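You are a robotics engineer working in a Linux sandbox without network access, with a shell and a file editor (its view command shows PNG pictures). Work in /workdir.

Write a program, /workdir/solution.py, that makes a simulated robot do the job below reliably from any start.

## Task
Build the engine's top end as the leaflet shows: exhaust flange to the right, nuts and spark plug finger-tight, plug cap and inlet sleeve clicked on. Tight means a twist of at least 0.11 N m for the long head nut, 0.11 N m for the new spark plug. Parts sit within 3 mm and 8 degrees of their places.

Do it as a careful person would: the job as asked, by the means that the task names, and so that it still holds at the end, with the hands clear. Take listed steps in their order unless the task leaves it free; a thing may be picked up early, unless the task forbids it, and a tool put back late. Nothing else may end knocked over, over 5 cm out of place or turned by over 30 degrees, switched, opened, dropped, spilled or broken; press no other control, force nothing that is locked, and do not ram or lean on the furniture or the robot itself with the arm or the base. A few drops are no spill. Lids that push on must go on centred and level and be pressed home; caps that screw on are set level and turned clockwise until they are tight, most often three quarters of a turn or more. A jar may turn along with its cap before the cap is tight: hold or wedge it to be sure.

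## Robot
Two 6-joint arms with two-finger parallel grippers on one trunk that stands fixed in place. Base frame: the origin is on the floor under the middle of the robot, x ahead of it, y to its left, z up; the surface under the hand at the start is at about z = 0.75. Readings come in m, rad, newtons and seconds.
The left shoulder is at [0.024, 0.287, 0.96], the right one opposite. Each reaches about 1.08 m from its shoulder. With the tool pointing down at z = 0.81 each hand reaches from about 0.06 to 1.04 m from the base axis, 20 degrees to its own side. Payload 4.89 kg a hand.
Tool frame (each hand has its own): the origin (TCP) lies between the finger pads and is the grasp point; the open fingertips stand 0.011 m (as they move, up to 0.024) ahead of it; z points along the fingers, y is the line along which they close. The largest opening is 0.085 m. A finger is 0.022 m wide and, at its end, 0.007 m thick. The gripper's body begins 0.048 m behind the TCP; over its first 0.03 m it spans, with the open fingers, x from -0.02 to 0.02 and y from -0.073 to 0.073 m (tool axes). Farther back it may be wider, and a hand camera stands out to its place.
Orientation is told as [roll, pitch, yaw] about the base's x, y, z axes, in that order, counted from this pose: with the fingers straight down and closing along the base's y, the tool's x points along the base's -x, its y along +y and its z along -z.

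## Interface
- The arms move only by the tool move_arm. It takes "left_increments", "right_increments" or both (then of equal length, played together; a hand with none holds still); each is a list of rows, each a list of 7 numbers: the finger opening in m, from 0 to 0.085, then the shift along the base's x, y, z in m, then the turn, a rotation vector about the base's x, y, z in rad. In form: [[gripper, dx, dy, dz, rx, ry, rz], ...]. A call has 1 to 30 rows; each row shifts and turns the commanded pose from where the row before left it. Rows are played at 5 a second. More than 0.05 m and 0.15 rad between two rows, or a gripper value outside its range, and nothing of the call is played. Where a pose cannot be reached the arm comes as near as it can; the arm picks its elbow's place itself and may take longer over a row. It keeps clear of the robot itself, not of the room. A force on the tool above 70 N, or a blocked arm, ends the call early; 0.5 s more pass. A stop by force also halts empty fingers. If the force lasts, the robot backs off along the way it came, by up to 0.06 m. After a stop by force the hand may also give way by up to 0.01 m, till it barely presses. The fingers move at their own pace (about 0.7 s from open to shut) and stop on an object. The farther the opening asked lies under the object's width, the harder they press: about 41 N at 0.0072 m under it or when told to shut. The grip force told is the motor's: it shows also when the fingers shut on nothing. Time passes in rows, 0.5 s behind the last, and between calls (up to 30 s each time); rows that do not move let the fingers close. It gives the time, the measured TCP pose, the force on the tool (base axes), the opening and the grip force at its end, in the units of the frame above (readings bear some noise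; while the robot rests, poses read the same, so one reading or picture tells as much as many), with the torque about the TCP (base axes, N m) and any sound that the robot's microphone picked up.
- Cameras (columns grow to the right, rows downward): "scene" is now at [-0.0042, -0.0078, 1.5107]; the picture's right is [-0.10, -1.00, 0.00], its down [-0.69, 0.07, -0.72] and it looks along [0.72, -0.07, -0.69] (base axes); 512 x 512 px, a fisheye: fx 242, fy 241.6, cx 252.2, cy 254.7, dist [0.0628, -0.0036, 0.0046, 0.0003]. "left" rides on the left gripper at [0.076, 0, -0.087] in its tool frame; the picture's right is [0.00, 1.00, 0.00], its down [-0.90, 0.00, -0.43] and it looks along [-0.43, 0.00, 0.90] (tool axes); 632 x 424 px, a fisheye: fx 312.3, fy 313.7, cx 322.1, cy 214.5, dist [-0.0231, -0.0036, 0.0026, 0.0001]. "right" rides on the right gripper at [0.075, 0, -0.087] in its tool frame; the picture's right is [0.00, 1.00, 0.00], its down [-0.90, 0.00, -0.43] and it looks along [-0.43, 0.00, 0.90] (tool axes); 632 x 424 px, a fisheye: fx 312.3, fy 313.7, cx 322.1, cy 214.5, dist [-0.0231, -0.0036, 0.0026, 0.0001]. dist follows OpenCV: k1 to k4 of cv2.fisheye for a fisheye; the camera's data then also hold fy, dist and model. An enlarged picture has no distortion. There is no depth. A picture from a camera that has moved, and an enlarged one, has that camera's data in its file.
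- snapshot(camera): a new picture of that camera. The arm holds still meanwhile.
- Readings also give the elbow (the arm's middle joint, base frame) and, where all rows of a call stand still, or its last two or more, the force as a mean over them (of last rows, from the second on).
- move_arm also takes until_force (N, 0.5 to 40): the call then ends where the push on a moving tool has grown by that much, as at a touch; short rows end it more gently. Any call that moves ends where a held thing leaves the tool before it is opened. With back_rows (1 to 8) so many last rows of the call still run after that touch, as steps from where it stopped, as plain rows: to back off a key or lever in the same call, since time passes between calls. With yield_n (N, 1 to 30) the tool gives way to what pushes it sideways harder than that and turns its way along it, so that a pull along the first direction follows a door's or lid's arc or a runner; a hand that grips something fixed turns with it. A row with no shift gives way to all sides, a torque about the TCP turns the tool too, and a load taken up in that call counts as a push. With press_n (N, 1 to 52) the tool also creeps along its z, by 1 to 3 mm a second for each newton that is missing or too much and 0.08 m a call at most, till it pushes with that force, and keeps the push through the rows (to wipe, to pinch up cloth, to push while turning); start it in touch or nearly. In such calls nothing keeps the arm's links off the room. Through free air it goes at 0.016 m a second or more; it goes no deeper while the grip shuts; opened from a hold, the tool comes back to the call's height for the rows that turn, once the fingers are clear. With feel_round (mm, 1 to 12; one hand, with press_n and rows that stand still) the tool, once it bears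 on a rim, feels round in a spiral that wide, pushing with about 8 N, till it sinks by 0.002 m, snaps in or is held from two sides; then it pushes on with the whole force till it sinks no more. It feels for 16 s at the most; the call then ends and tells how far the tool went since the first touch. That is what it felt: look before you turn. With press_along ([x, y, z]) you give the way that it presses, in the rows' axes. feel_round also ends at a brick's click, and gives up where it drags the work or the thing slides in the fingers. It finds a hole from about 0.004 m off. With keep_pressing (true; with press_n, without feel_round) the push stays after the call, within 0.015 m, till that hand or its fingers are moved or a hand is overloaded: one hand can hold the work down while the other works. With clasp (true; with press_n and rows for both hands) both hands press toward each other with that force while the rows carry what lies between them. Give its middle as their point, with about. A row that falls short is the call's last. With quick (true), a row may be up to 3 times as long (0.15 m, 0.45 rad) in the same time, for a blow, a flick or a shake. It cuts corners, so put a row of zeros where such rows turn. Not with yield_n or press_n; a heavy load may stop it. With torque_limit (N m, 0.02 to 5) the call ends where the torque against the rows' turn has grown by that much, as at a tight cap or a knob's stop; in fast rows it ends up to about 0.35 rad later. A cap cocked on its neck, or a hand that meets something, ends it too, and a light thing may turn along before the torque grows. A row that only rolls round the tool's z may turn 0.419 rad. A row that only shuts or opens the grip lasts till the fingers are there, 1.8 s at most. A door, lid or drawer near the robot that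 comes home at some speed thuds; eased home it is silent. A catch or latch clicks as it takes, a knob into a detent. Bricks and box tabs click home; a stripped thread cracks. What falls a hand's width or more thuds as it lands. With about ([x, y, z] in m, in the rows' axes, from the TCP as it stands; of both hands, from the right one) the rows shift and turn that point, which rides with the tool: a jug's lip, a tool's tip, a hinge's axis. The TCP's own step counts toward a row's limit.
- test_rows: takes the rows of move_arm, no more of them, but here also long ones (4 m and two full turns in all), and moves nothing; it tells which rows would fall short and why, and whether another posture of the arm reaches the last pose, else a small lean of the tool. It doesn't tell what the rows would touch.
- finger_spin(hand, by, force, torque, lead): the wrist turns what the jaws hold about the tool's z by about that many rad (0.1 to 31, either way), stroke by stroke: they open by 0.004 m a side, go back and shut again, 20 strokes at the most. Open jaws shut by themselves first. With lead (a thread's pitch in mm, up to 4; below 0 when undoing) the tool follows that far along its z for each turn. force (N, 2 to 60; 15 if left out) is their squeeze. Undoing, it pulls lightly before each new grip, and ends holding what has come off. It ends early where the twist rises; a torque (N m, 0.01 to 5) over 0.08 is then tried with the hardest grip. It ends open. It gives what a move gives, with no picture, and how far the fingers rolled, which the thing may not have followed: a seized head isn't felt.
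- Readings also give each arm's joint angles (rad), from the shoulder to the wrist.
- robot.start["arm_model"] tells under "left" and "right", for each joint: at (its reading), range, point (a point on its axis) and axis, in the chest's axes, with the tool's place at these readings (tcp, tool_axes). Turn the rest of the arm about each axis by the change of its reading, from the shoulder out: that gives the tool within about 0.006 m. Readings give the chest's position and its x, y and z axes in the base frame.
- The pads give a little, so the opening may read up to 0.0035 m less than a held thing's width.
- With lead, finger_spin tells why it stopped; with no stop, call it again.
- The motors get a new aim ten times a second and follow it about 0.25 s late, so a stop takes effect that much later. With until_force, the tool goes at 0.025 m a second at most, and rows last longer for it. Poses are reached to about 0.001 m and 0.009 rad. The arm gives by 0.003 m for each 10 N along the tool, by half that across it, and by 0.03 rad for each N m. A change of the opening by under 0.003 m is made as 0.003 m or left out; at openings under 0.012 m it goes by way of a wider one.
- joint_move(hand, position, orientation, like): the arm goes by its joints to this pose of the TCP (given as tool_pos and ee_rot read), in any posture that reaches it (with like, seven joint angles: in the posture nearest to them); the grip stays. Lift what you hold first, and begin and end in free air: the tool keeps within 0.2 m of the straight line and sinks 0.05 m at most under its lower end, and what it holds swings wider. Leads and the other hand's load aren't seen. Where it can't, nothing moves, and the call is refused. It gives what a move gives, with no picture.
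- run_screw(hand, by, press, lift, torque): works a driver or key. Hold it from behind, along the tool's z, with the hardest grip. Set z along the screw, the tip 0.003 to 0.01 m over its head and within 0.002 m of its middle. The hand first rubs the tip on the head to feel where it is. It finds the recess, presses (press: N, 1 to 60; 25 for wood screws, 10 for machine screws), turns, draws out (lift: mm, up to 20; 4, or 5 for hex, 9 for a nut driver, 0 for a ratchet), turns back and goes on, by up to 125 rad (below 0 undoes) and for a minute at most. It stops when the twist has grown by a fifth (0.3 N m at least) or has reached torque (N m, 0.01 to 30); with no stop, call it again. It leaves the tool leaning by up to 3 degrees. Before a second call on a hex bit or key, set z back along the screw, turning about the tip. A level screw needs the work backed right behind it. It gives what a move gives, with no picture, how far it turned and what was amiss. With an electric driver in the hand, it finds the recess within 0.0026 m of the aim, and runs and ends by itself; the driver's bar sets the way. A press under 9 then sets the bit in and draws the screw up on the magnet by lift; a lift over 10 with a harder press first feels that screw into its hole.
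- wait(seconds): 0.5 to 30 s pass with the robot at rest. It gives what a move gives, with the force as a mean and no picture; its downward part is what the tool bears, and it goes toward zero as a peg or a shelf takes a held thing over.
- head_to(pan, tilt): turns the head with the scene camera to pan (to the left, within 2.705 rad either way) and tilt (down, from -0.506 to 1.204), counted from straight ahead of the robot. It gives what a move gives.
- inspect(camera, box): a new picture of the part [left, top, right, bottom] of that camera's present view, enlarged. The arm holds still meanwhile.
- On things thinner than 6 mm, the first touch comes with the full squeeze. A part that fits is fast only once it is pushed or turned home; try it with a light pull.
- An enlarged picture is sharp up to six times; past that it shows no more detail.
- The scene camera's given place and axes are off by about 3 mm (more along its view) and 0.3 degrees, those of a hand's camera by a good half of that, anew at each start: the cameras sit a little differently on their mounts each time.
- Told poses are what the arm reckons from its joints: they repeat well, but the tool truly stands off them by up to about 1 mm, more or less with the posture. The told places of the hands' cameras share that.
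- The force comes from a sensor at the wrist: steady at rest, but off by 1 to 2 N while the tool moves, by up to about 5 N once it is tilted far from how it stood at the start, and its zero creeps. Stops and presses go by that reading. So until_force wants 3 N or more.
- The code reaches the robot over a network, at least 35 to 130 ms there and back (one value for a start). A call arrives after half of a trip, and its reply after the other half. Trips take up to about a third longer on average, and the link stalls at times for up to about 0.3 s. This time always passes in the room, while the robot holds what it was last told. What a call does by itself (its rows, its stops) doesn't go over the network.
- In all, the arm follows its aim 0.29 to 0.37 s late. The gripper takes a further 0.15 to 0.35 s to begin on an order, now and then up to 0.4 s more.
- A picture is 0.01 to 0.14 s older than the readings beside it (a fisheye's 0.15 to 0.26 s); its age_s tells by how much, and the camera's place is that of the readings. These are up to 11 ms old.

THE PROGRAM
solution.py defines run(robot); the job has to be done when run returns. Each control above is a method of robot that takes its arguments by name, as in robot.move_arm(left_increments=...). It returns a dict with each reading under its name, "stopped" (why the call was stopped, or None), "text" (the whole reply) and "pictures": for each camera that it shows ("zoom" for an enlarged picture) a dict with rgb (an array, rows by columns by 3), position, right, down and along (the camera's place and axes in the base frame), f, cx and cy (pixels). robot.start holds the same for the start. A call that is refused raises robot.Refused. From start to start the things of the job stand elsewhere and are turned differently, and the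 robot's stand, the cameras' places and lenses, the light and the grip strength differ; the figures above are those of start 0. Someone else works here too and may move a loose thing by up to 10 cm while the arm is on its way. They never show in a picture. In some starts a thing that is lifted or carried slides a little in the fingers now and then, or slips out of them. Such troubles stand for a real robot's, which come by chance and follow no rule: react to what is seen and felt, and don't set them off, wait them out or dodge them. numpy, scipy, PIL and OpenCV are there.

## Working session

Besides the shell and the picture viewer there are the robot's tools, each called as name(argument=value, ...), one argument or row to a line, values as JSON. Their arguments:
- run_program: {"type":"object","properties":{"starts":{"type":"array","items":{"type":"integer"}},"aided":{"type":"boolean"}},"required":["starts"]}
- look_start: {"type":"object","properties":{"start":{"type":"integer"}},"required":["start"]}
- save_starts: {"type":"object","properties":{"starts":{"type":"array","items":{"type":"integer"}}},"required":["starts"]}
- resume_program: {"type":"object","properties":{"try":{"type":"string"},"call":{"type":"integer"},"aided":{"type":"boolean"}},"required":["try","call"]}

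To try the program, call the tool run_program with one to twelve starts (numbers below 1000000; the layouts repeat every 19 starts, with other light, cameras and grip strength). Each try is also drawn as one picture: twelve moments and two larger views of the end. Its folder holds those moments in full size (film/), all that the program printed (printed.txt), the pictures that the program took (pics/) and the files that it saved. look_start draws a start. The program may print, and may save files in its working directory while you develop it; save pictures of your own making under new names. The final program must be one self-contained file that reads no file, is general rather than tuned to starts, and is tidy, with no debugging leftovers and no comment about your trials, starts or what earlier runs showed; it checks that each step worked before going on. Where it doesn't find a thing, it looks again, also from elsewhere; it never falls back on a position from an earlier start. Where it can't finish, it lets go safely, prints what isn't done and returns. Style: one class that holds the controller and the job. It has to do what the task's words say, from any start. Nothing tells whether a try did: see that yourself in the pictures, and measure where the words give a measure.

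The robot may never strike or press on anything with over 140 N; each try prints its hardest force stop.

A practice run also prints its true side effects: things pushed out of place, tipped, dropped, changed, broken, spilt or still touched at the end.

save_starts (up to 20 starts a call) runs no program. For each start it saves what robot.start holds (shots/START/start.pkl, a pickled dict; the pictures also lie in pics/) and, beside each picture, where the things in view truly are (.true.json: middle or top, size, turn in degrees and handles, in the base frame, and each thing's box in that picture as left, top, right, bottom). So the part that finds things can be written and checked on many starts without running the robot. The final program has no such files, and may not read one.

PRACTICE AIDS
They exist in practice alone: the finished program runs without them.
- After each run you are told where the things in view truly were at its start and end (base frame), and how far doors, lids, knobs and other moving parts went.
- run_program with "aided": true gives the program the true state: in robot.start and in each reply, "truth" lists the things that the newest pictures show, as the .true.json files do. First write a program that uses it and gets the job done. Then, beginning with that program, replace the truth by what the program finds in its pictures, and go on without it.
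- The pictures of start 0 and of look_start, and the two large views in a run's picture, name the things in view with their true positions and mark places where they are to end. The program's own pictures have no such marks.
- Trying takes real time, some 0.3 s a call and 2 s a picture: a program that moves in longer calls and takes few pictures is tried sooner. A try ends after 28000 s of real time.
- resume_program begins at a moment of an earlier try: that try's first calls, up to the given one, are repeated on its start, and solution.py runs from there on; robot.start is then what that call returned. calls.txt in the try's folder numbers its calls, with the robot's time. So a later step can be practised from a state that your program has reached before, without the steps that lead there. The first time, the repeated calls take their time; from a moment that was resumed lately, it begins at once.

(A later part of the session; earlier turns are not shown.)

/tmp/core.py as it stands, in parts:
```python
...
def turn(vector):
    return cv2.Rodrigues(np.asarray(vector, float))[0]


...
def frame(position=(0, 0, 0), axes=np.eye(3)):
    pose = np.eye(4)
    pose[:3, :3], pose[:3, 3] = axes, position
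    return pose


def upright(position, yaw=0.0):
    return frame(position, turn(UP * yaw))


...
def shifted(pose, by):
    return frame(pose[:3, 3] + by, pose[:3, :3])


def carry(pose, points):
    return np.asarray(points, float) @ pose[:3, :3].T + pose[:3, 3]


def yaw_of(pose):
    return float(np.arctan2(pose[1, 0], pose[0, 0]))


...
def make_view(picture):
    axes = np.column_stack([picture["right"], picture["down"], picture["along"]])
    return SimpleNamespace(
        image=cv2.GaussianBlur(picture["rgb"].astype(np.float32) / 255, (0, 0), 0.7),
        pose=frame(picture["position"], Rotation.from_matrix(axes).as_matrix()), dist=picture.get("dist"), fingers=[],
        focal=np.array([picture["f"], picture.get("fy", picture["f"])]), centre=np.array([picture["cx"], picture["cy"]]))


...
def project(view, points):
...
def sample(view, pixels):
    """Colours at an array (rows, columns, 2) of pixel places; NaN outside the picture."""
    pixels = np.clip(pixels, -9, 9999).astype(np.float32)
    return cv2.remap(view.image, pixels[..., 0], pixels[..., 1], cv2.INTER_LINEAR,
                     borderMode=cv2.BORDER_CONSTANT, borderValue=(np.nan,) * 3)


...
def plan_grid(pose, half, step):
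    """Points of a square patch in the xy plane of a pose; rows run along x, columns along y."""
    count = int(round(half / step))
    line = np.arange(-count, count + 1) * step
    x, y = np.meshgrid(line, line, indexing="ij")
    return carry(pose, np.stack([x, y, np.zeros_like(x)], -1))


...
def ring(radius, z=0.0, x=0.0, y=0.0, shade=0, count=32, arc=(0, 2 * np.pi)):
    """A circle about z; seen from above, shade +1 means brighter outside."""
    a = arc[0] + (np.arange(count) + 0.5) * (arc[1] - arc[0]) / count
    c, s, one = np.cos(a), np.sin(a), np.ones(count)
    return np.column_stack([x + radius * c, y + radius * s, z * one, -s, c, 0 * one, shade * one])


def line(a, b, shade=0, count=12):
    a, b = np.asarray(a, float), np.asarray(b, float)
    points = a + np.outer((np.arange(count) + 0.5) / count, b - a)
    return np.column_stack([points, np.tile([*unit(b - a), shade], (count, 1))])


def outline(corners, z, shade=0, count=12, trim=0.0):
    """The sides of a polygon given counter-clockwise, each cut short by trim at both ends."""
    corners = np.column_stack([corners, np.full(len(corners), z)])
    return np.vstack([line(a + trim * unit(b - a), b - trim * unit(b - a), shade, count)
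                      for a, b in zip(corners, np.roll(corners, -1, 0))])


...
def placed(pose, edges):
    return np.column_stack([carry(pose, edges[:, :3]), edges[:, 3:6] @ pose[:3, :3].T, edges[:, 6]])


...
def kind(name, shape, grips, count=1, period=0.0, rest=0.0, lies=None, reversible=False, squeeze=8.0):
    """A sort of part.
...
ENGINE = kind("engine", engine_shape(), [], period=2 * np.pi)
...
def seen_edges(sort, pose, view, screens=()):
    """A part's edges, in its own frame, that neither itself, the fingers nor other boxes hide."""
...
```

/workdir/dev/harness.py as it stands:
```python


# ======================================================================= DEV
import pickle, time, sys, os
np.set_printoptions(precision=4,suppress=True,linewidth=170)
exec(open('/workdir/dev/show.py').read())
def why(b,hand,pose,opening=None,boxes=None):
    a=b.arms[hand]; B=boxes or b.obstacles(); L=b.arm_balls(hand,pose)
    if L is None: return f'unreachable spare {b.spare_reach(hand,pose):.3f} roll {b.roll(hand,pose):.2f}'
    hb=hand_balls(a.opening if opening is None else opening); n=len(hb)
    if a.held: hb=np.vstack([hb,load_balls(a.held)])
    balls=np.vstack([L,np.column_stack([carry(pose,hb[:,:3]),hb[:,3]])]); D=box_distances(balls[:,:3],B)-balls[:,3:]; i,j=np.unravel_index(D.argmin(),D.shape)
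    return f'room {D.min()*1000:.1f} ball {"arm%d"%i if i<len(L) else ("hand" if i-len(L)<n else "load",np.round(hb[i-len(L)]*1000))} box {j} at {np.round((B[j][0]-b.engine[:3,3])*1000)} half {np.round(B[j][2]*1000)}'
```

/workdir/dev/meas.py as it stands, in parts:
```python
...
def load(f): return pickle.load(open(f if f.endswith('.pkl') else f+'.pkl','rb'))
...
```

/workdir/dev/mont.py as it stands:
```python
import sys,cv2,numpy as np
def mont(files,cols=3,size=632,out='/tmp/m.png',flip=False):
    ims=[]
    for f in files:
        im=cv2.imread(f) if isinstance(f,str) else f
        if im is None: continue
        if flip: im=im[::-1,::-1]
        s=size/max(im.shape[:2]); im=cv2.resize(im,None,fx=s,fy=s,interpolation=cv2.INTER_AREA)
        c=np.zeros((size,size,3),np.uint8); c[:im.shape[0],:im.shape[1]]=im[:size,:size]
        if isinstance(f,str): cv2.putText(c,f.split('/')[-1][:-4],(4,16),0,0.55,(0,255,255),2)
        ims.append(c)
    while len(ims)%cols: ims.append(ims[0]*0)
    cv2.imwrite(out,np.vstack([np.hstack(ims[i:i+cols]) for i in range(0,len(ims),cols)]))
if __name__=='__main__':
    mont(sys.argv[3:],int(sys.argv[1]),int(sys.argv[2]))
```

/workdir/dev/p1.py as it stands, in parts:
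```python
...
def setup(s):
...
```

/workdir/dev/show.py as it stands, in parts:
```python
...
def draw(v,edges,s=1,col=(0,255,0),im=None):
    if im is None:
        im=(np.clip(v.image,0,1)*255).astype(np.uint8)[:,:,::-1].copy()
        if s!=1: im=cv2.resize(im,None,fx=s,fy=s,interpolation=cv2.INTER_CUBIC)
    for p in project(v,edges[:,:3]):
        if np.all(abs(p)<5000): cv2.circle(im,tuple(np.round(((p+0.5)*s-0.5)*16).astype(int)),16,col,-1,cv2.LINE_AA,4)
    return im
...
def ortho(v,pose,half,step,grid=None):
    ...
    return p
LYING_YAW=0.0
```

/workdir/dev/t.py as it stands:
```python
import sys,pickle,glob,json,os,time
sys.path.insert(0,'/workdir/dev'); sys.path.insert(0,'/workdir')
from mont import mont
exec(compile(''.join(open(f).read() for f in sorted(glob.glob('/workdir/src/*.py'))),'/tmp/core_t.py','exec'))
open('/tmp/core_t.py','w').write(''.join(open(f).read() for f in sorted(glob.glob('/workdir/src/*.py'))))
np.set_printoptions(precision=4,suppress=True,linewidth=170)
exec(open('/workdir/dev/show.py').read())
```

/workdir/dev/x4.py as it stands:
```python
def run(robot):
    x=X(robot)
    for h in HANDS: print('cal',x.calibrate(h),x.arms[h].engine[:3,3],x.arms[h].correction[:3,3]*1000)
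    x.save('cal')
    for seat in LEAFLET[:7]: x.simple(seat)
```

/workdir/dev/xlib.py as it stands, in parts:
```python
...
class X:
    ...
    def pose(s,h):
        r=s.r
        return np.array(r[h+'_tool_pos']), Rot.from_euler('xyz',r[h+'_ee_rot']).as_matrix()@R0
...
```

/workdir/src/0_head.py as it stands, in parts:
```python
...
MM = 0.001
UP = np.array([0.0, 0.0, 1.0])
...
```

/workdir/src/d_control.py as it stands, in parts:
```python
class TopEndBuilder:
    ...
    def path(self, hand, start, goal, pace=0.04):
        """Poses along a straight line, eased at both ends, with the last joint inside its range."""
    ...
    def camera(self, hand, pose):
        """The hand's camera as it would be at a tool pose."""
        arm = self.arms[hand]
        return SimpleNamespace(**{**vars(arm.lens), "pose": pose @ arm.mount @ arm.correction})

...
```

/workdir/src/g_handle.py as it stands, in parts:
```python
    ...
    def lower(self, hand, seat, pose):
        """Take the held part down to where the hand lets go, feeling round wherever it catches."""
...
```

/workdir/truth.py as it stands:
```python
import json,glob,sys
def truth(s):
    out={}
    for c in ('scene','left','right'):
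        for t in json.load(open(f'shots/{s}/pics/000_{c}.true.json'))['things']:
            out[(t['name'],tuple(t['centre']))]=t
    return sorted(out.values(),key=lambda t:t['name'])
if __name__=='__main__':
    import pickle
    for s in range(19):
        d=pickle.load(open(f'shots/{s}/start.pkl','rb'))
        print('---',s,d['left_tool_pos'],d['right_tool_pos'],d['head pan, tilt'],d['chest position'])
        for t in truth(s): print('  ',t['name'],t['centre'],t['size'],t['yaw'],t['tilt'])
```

```bash
cd /workdir && python3 dev/mont.py 3 632 $(ls runs/012_start0/*line_up_fit.jpg | tail -6)
```

```text
(no output)
```

View /tmp/m.png

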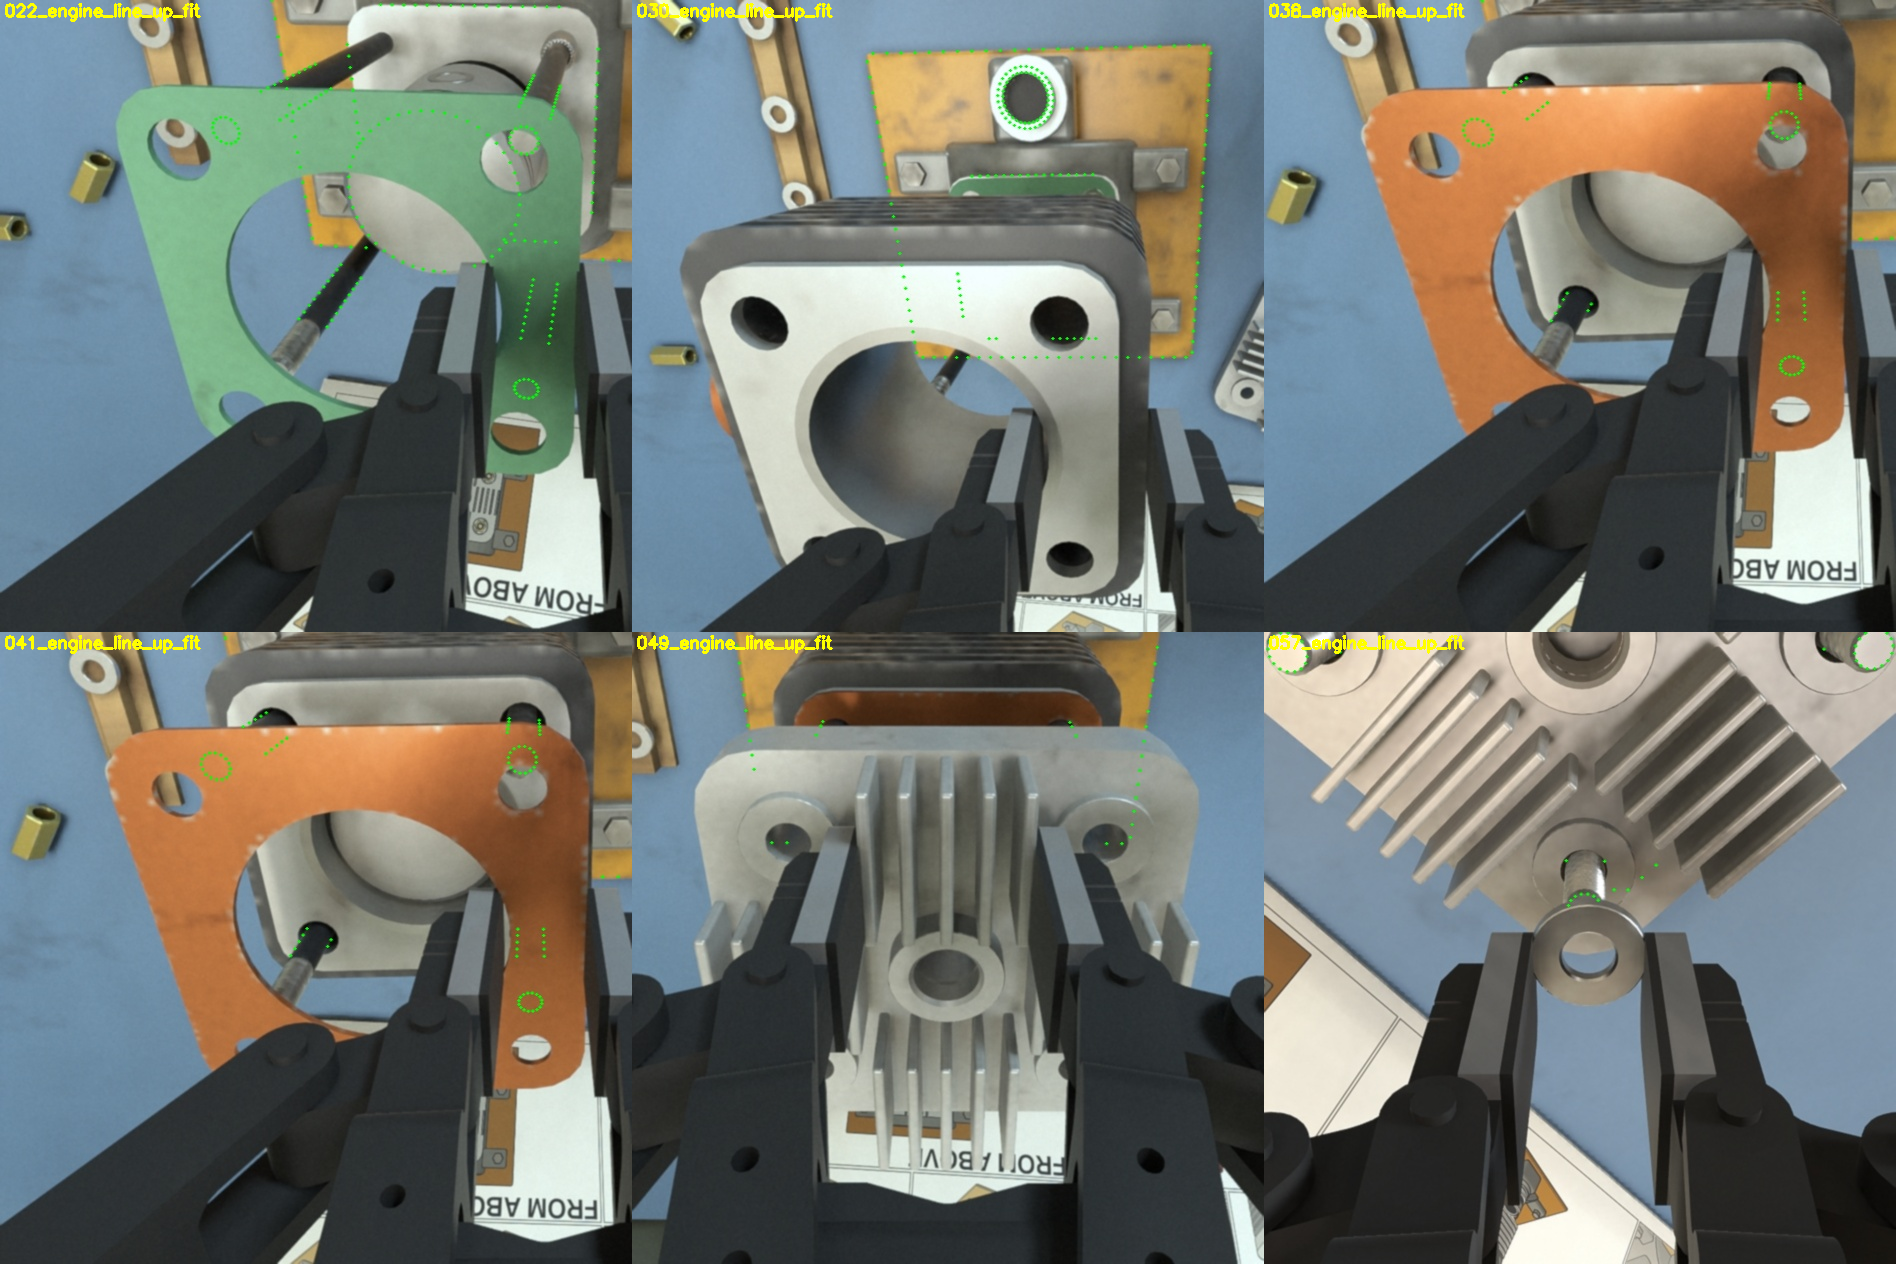

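```bash
cd /workdir && cat > /tmp/a.py <<'E'
import sys; sys.path.insert(0,'/workdir/dev')
from t import *
ims=[cv2.imread(f'runs/012_start0/{n}_fit.jpg') for n in('004_dowel_check_grip','012_dowel_check_grip','013_dowel_check_grip','011_dowel_measure')]
d=pickle.load(open('shots/0/start.pkl','rb'))
v=make_view(d['pictures']['right']); 
o=ortho(v,upright([.78,-.38,.76]),.22,.0007,.05); ims.append(o)
v=make_view(d['pictures']['scene']); o=ortho(v,upright([.78,-.38,.76]),.22,.0007,.05); ims.append(o)
mont(ims,3,632)
E
python3 /tmp/a.py; ls runs/003_start0 runs/004_start0 | head -90 | tr '\n' ' '
```

```text
runs/003_start0: barrel.pkl barrel.png block.pkl block.png calls.txt cap.pkl cap.png cg.pkl cg.png dowel.pkl dowel.png e0.pkl e0.png e0z.pkl e0z.png e1.pkl e1.png e1z.pkl e1z.png e2.pkl e2.png e2z.pkl e2z.png film film.png gg.pkl gg.png head.pkl head.png l0.pkl l0.png leaf0.pkl leaf0.png leaf1.pkl leaf1.png nut.pkl nut.png pics plug.pkl plug.png printed.txt sleeve.pkl sleeve.png solution.py wash.pkl wash.png  runs/004_start0: barrel0.pkl barrel0.png barrel1.pkl barrel1.png barrel2.pkl barrel2.png block0.pkl block0.png block1.pkl block1.png block2.pkl block2.png calls.txt cap0.pkl cap0.png cap1.pkl cap1.png cap2.pkl cap2.png cg0.pkl cg0.png cg1.pkl cg1.png cg2.pkl cg2.png dowel0.pkl dowel0.png dowel1.pkl dowel1.png dowel2.pkl dowel2.png e0.pkl e0.png e1.pkl e1.png e10.pkl e10.png e2.pkl e2.png e3.pkl e3.png 
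```

View /tmp/m.png

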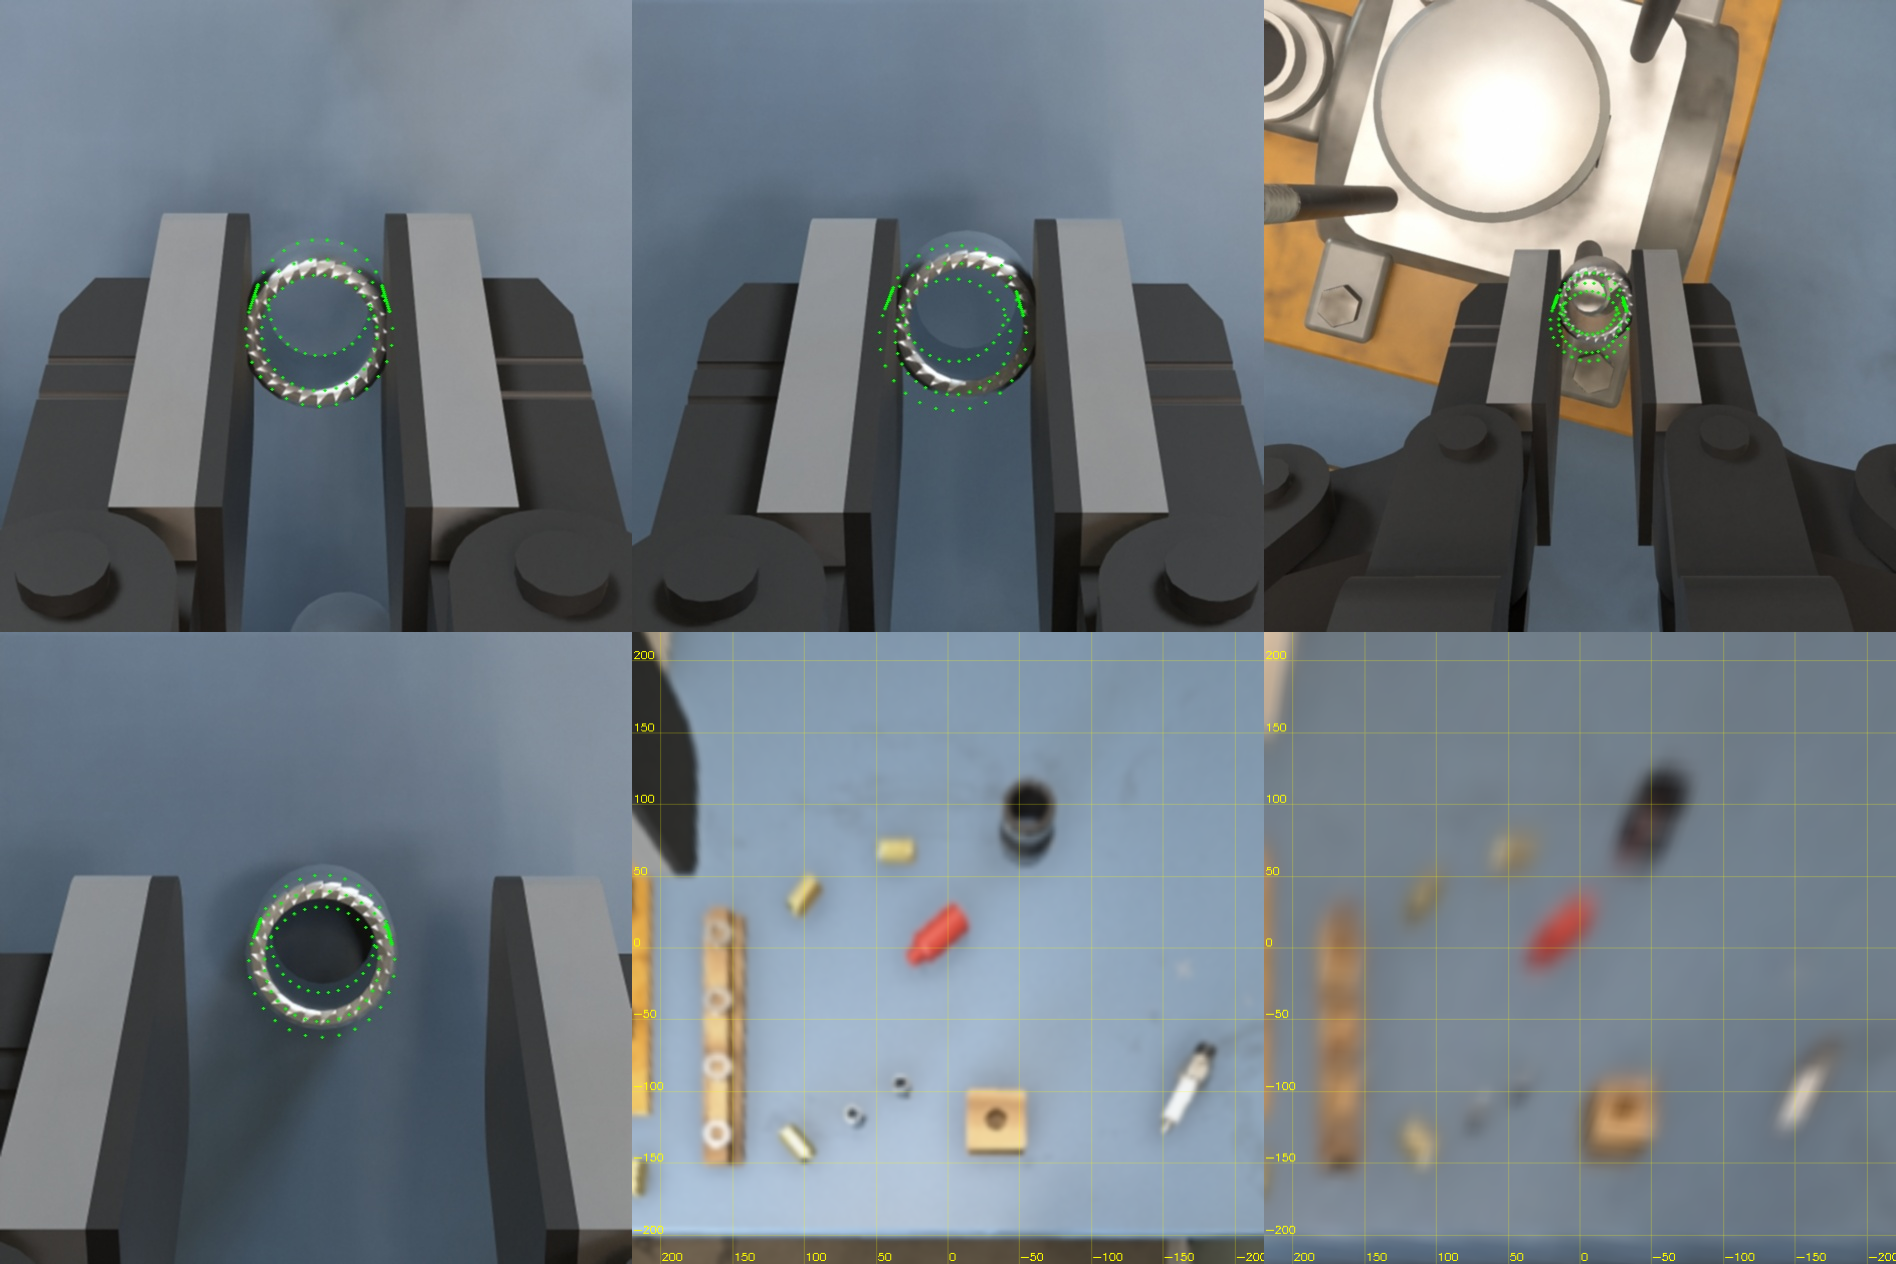

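```bash
cd /workdir
sed -i 's/^LYING_YAW=0.0/LYING_YAW=-np.pi\/2/' dev/show.py
cat > /tmp/a.py <<'E'
import sys; sys.path.insert(0,'/workdir/dev')
from p1 import *
ims=[]
for s in range(19):
    b=setup(s); v=make_view(b.reading['pictures']['scene'])
    o=ortho(v,shifted(b.engine,[.1,0,0]),.6,.003,.2); cv2.putText(o,str(s),(30,20),0,.7,(0,0,255),2); ims.append(o)
mont(ims,5,401)
E
python3 /tmp/a.py
```

```text
(no output)
```

View /tmp/m.png

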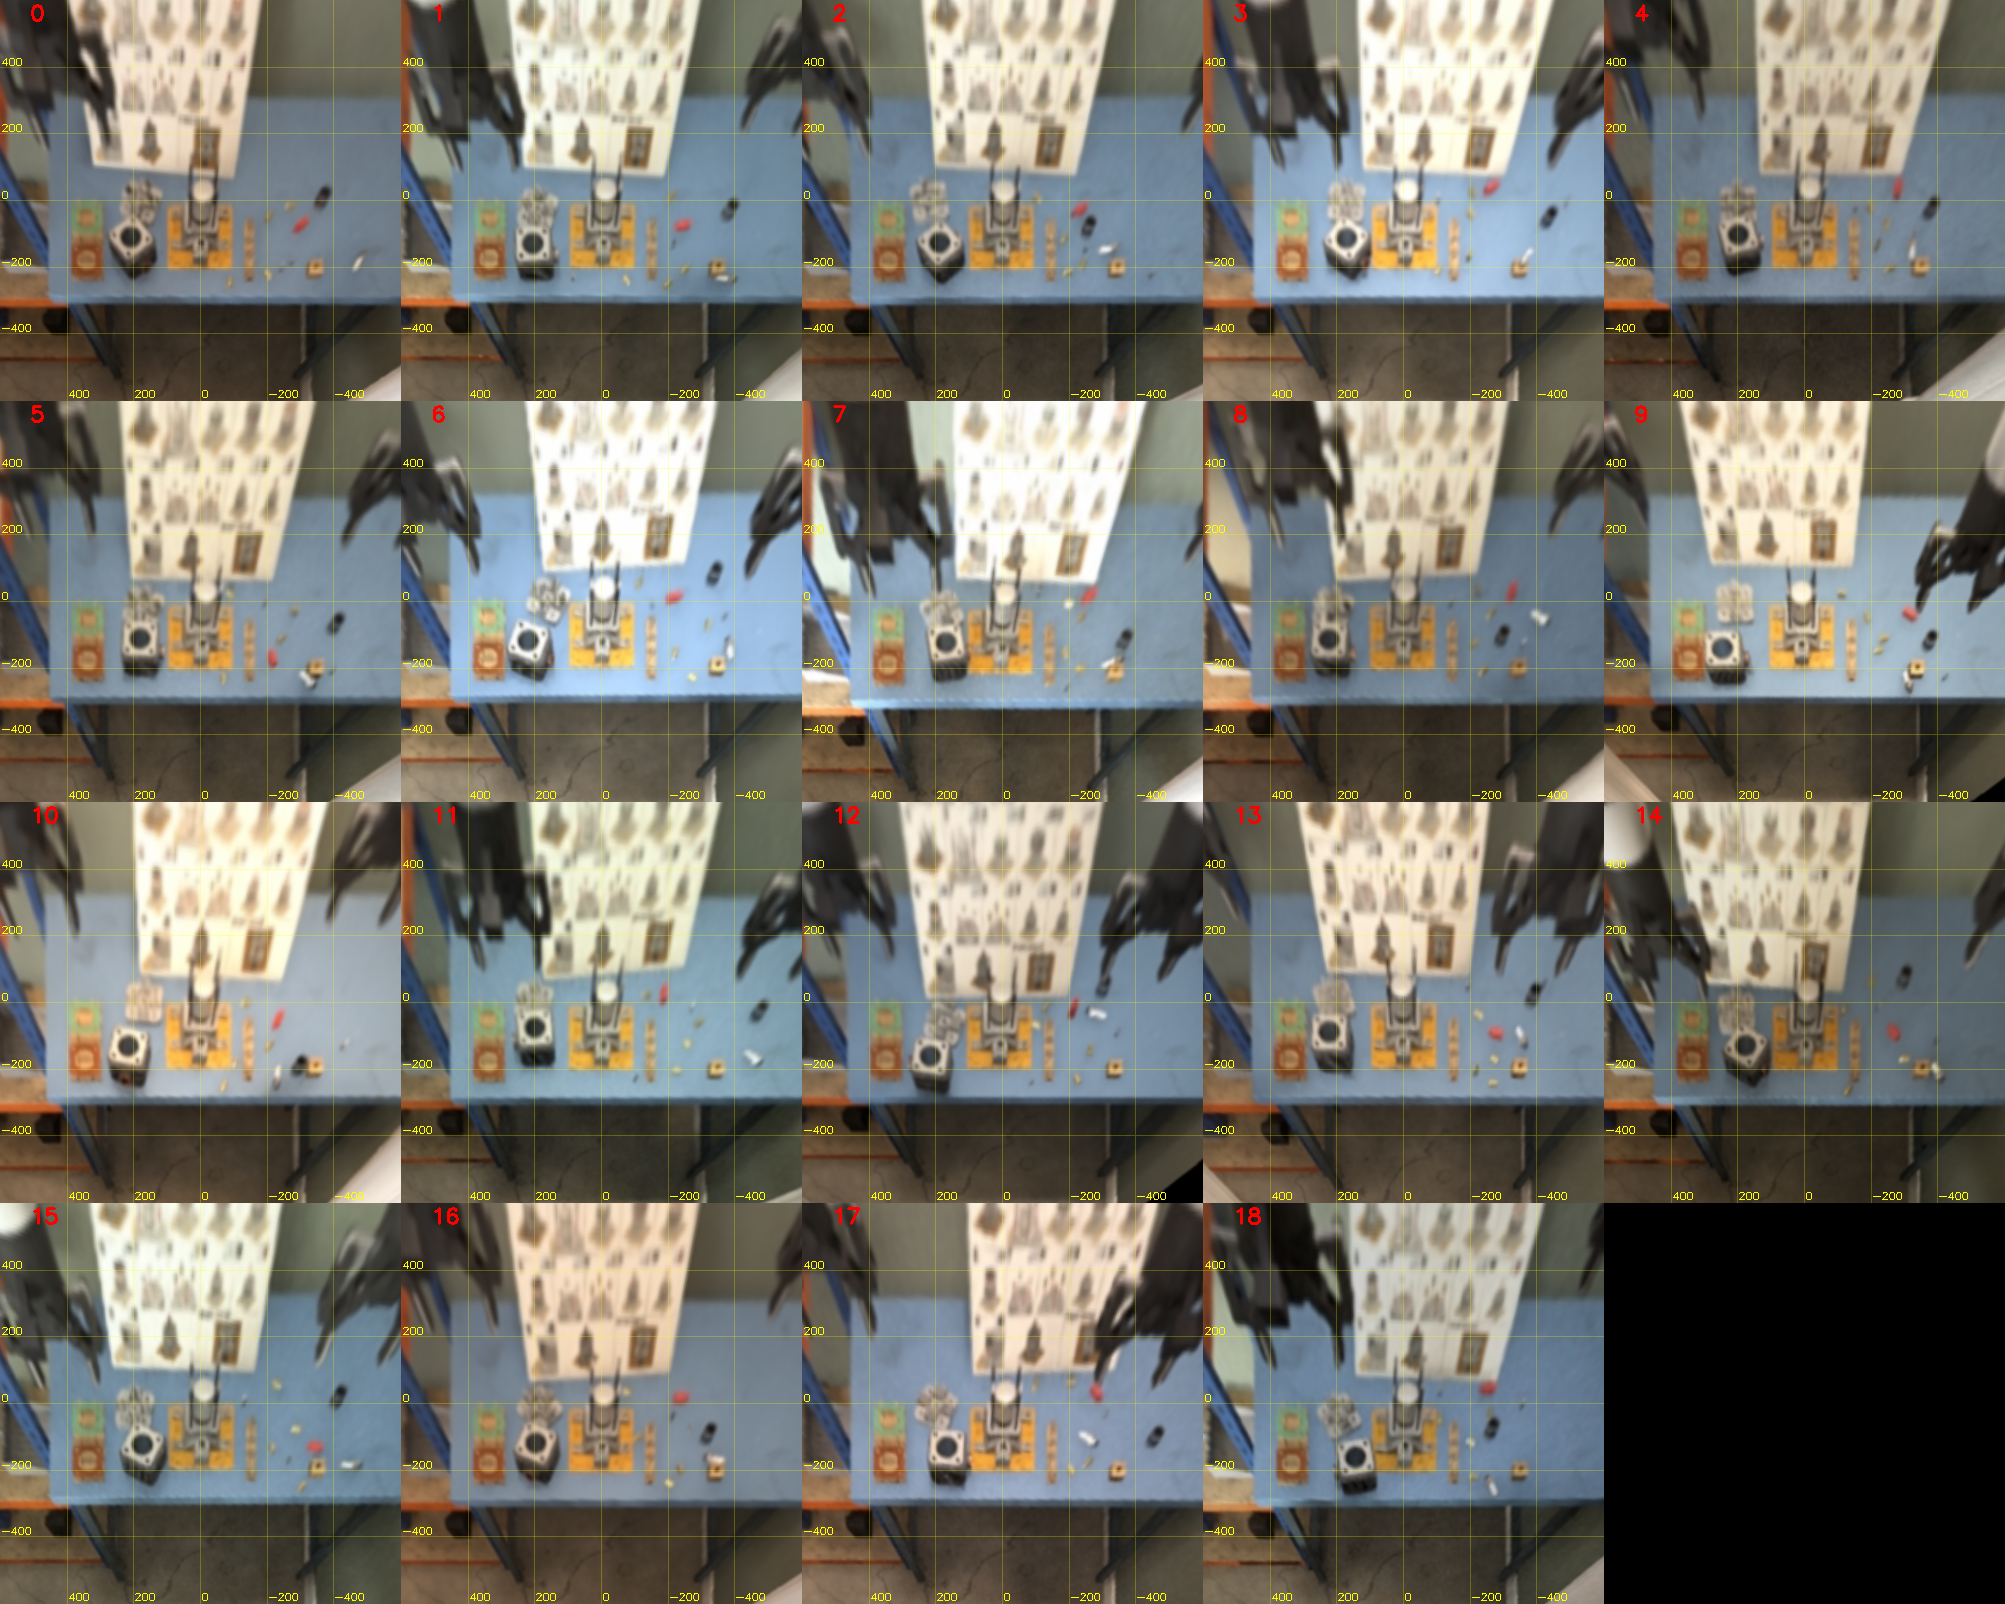

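```bash
cd /workdir && cat > src/c2_find.py <<'E'


# ---------------------------------------------------------------- finding things on the bench
# A tone is a colour relative to the bench's blue: warmth, greenness and lightness, each with its
# tolerance. That holds under any light and for any camera.

TONE_AXES = np.array([[1, -0.5, 1 / 3], [0, 1, 1 / 3], [-1, -0.5, 1 / 3]], np.float32)
TONES = {"bench": ((0, 0, 0), (0.15, 0.07, 1.2)), "steel": ((0.5, 0, 0.2), (0.27, 0.08, 0.9)),
         "brass": ((0.95, 0.15, 0), (0.35, 0.12, 1.2)), "orange": ((1.6, 0.05, 0.1), (0.5, 0.15, 0.8)),
         "copper": ((1.55, -0.15, -0.1), (0.5, 0.15, 0.9)), "red": ((1.45, -0.5, -0.2), (0.6, 0.25, 0.9)),
         "green": ((0.35, 0.25, 0), (0.3, 0.13, 0.9)), "dark": ((0.3, 0, -1.3), (0.5, 0.2, 0.75))}


def plan_of(view, centre, half, step):
    """A picture as a map of the bench round a point, with a layer for each tone and edge direction."""
    points = plan_grid(frame(centre), half, step)
    logs = np.log(sample(view, project(view, points)) + 0.04)
    tones = logs @ TONE_AXES
    cool = abs(tones[..., 0] - np.nanpercentile(tones[..., 0], 15)) < 0.1
    tones -= np.median(tones[cool], axis=0)
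    layers = [np.exp(-0.5 * (((tones - mean) / spread) ** 2).sum(-1)) for mean, spread in TONES.values()]
    across, along = (cv2.Sobel(logs, cv2.CV_32F, *order, scale=0.25) for order in ((0, 1), (1, 0)))
    for angle in np.arange(8) * np.pi / 8:
        square_on, sideways = (np.linalg.norm(across * np.cos(a) + along * np.sin(a), axis=-1) for a in (angle + np.pi / 2, angle))
        layers.append(cv2.dilate(np.nan_to_num(np.tanh(np.maximum(square_on - sideways, 0) / 0.3)), np.ones((2, 2))))
    layers = np.nan_to_num(np.array(layers, np.float32))
    layers[:, [0, -1]] = layers[:, :, [0, -1]] = 0
    return SimpleNamespace(layers=layers, origin=points[0, 0], step=step, eye=view.pose[:3, 3], centre=centre, half=half)


def template(sort, pose, yaws, **spots):
    """How a thing looks from above in a pose over the origin: its edges, and spots (mm) of each tone."""
    view = SimpleNamespace(pose=frame([0, 0, 2]), fingers=[])
    edges = placed(pose, seen_edges(sort, pose, view))
    edges = edges[abs(edges[:, 5]) < 0.5]
    return SimpleNamespace(kind=sort, pose=pose, yaws=np.array(yaws), edges=edges[::1 + len(edges) // 90],
                           spots=[(list(TONES).index(tone), carry(pose, at[:, :3] * MM)) for tone, at in spots.items()])


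def layer_values(plan, layers, points, places, yaw):
    """A plan's values under a template's points, for each place of the template."""
    enlarged = (plan.eye[2] - plan.origin[2]) / (plan.eye[2] - plan.origin[2] - points[:, 2:])
    at = places[:, None, :2] + (points @ turn(UP * yaw).T)[:, :2] - plan.eye[:2]
    cells = np.clip(np.rint((plan.eye[:2] + at * enlarged - plan.origin[:2]) / plan.step), 0, plan.layers.shape[1] - 1).astype(int)
    return plan.layers[layers, cells[..., 0], cells[..., 1]]


def tone_match(plan, pattern, places, yaw):
    shares = [layer_values(plan, layer, points, places, yaw).mean(1) for layer, points in pattern.spots]
    return np.prod(shares, axis=0) ** (1 / len(shares))


def edge_match(plan, pattern, places, yaw):
    directions = np.rint((np.arctan2(pattern.edges[:, 4], pattern.edges[:, 3]) + yaw) * 8 / np.pi).astype(int) % 8
    return layer_values(plan, len(TONES) + directions, pattern.edges[:, :3], places, yaw).mean(1)


def matches(plan, pattern, reach, count):
    """The best poses of a template within reach of the plan's centre, with their scores."""
    pitch = max(plan.step * 2, pattern.kind.radius / 8)
    places = plan_grid(frame(plan.centre), reach, pitch).reshape(-1, 3)
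    rough = np.max([tone_match(plan, pattern, places, yaw) for yaw in pattern.yaws[::3]], axis=0)
    found = []
    while len(found) < count and rough.max() > 0.2:
        seed = places[rough.argmax()]
        rough[np.linalg.norm(places - seed, axis=1) < 0.8 * pattern.kind.radius] = 0
        near = plan_grid(frame(seed), min(0.4 * pattern.kind.radius + pitch, 14 * plan.step), plan.step).reshape(-1, 3)
        scores = np.array([tone_match(plan, pattern, near, yaw) * edge_match(plan, pattern, near, yaw) for yaw in pattern.yaws])
        yaw, place = np.unravel_index(scores.argmax(), scores.shape)
        found.append((float(scores.max()), upright(near[place], pattern.yaws[yaw]) @ pattern.pose))
    return sorted(found, key=lambda match: -match[0])


def sheet_shape():
    found = line([0, 212, 0], [0, -212, 0], count=40), line([0, -212, 0], [120, -212, 0]), line([120, 212, 0], [0, 212, 0])
    return dict(edges=lambda eye: np.vstack(found), inside=lambda points: points[:, 2] < -9, solids=[((0, -212, -8), (304, 212, 2), 0)])


SHEET = kind("leaflet", sheet_shape(), [])
LEANING = frame(axes=turn([0, -np.radians(61), 0]))
ENGINE_LOOK = template(ENGINE, frame(), np.radians(np.arange(-12, 13, 2)), steel=ring(15, 110, count=6),
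                       orange=np.vstack([line([-95, side * 30, 4], [-95, side * 88, 4], count=6) for side in (-1, 1)]
                                        + [line([-20, side * 80, 4], [20, side * 80, 4], count=4) for side in (-1, 1)]))
SHEET_LOOK = template(SHEET, LEANING, np.radians(np.arange(-21, 22, 1.5)),
                      steel=np.vstack([line([x, -200, 0], [x, 200, 0], count=20) for x in (12, 70)]),
                      bench=np.vstack([line([-12, -230, 0], [-12, 230, 0]), *[line([0, y, 0], [30, y, 0], count=4) for y in (-230, 230)]]))
E
cat > dev/d1.py <<'E'
from p1 import *
ims=[]
for s in range(19):
    b=setup(s); v=make_view(b.reading['pictures']['scene']); t0=time.time()
    plan=plan_of(v,np.array([.85,0,.75]),.6,.004)
    me=matches(plan,ENGINE_LOOK,.4,3); ms=matches(plan,SHEET_LOOK,.4,3)
    print(s,[round(m[0],2) for m in me],np.round((me[0][1]-b.engine)[:2,3]*1000),round(np.degrees(yaw_of(me[0][1]))),[round(m[0],2) for m in ms],np.round((ms[0][1]-me[0][1])[:2,3]*1000),round(time.time()-t0,2))
    im=draw(v,placed(me[0][1],seen_edges(ENGINE,me[0][1],v)),s=3); im=draw(v,placed(ms[0][1],outline([(0,-.212),(.304,-.212),(.304,.212),(0,.212)],0,count=30)),s=3,im=im,col=(0,0,255))
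    c=(project(v,carry(b.engine,[.1,0,.05]))*3).astype(int); ims.append(im[c[1]-200:c[1]+200,c[0]-200:c[0]+200])
mont(ims,5,400)
E
python3 dev/d1.py
```

```text
0 [0.42, 0.27, 0.17] [2. 5.] 2 [0.66, 0.28, 0.21] [184. 114.] 0.97
1 [0.41, 0.17, 0.14] [ 3. -1.] 0 [0.61, 0.36, 0.28] [182.  14.] 0.73
2 [0.41, 0.21, 0.09] [-2.  9.] 2 [0.55, 0.27, 0.21] [188. -24.] 0.81
3 [0.32, 0.18, 0.13] [-2.  3.] 2 [0.46, 0.3, 0.15] [188. -98.] 0.82
4 [0.38, 0.16, 0.13] [3. 4.] 0 [0.43, 0.32, 0.17] [177. -77.] 0.73
5 [0.36, 0.13, 0.13] [3. 0.] -2 [0.51, 0.41, 0.33] [-191. -167.] 0.73
6 [0.3, 0.11, 0.09] [7. 3.] 0 [0.53, 0.5, 0.36] [-192. -189.] 0.75
7 [0.38, 0.14, 0.12] [-11.  10.] 2 [0.52, 0.31, 0.21] [175. -71.] 0.78
8 [0.39, 0.16, 0.11] [-1.  5.] 0 [0.51, 0.31, 0.18] [173. -12.] 0.82
9 [0.34, 0.13, 0.09] [ 3. 10.] 0 [0.47, 0.21, 0.16] [202.  61.] 0.72
10 [0.23, 0.12, 0.08] [ 7. 10.] 2 [0.47, 0.42, 0.28] [-190.   25.] 0.74
11 [0.36, 0.2, 0.08] [3. 6.] 2 [0.43, 0.32, 0.16] [182. -43.] 0.76
12 [0.42, 0.15, 0.14] [ 7. 11.] 0 [0.4, 0.35, 0.25] [-178.  164.] 0.76
13 [0.39, 0.12, 0.09] [7. 1.] 2 [0.47, 0.44, 0.18] [-190.   -3.] 0.91
14 [0.45, 0.17, 0.13] [ 3. -1.] 0 [0.49, 0.31, 0.19] [140. 100.] 0.88
15 [0.4, 0.16, 0.11] [7. 3.] 0 [0.66, 0.31, 0.26] [194.  52.] 0.81
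16 [0.41, 0.22, 0.14] [-2.  5.] 2 [0.54, 0.31, 0.22] [182.   6.] 0.81
17 [0.4, 0.21, 0.15] [2. 1.] 2 [0.44, 0.37, 0.18] [ 192. -122.] 0.88
18 [0.41, 0.15, 0.1] [2. 1.] 2 [0.47, 0.36, 0.22] [174. -76.] 0.72
```

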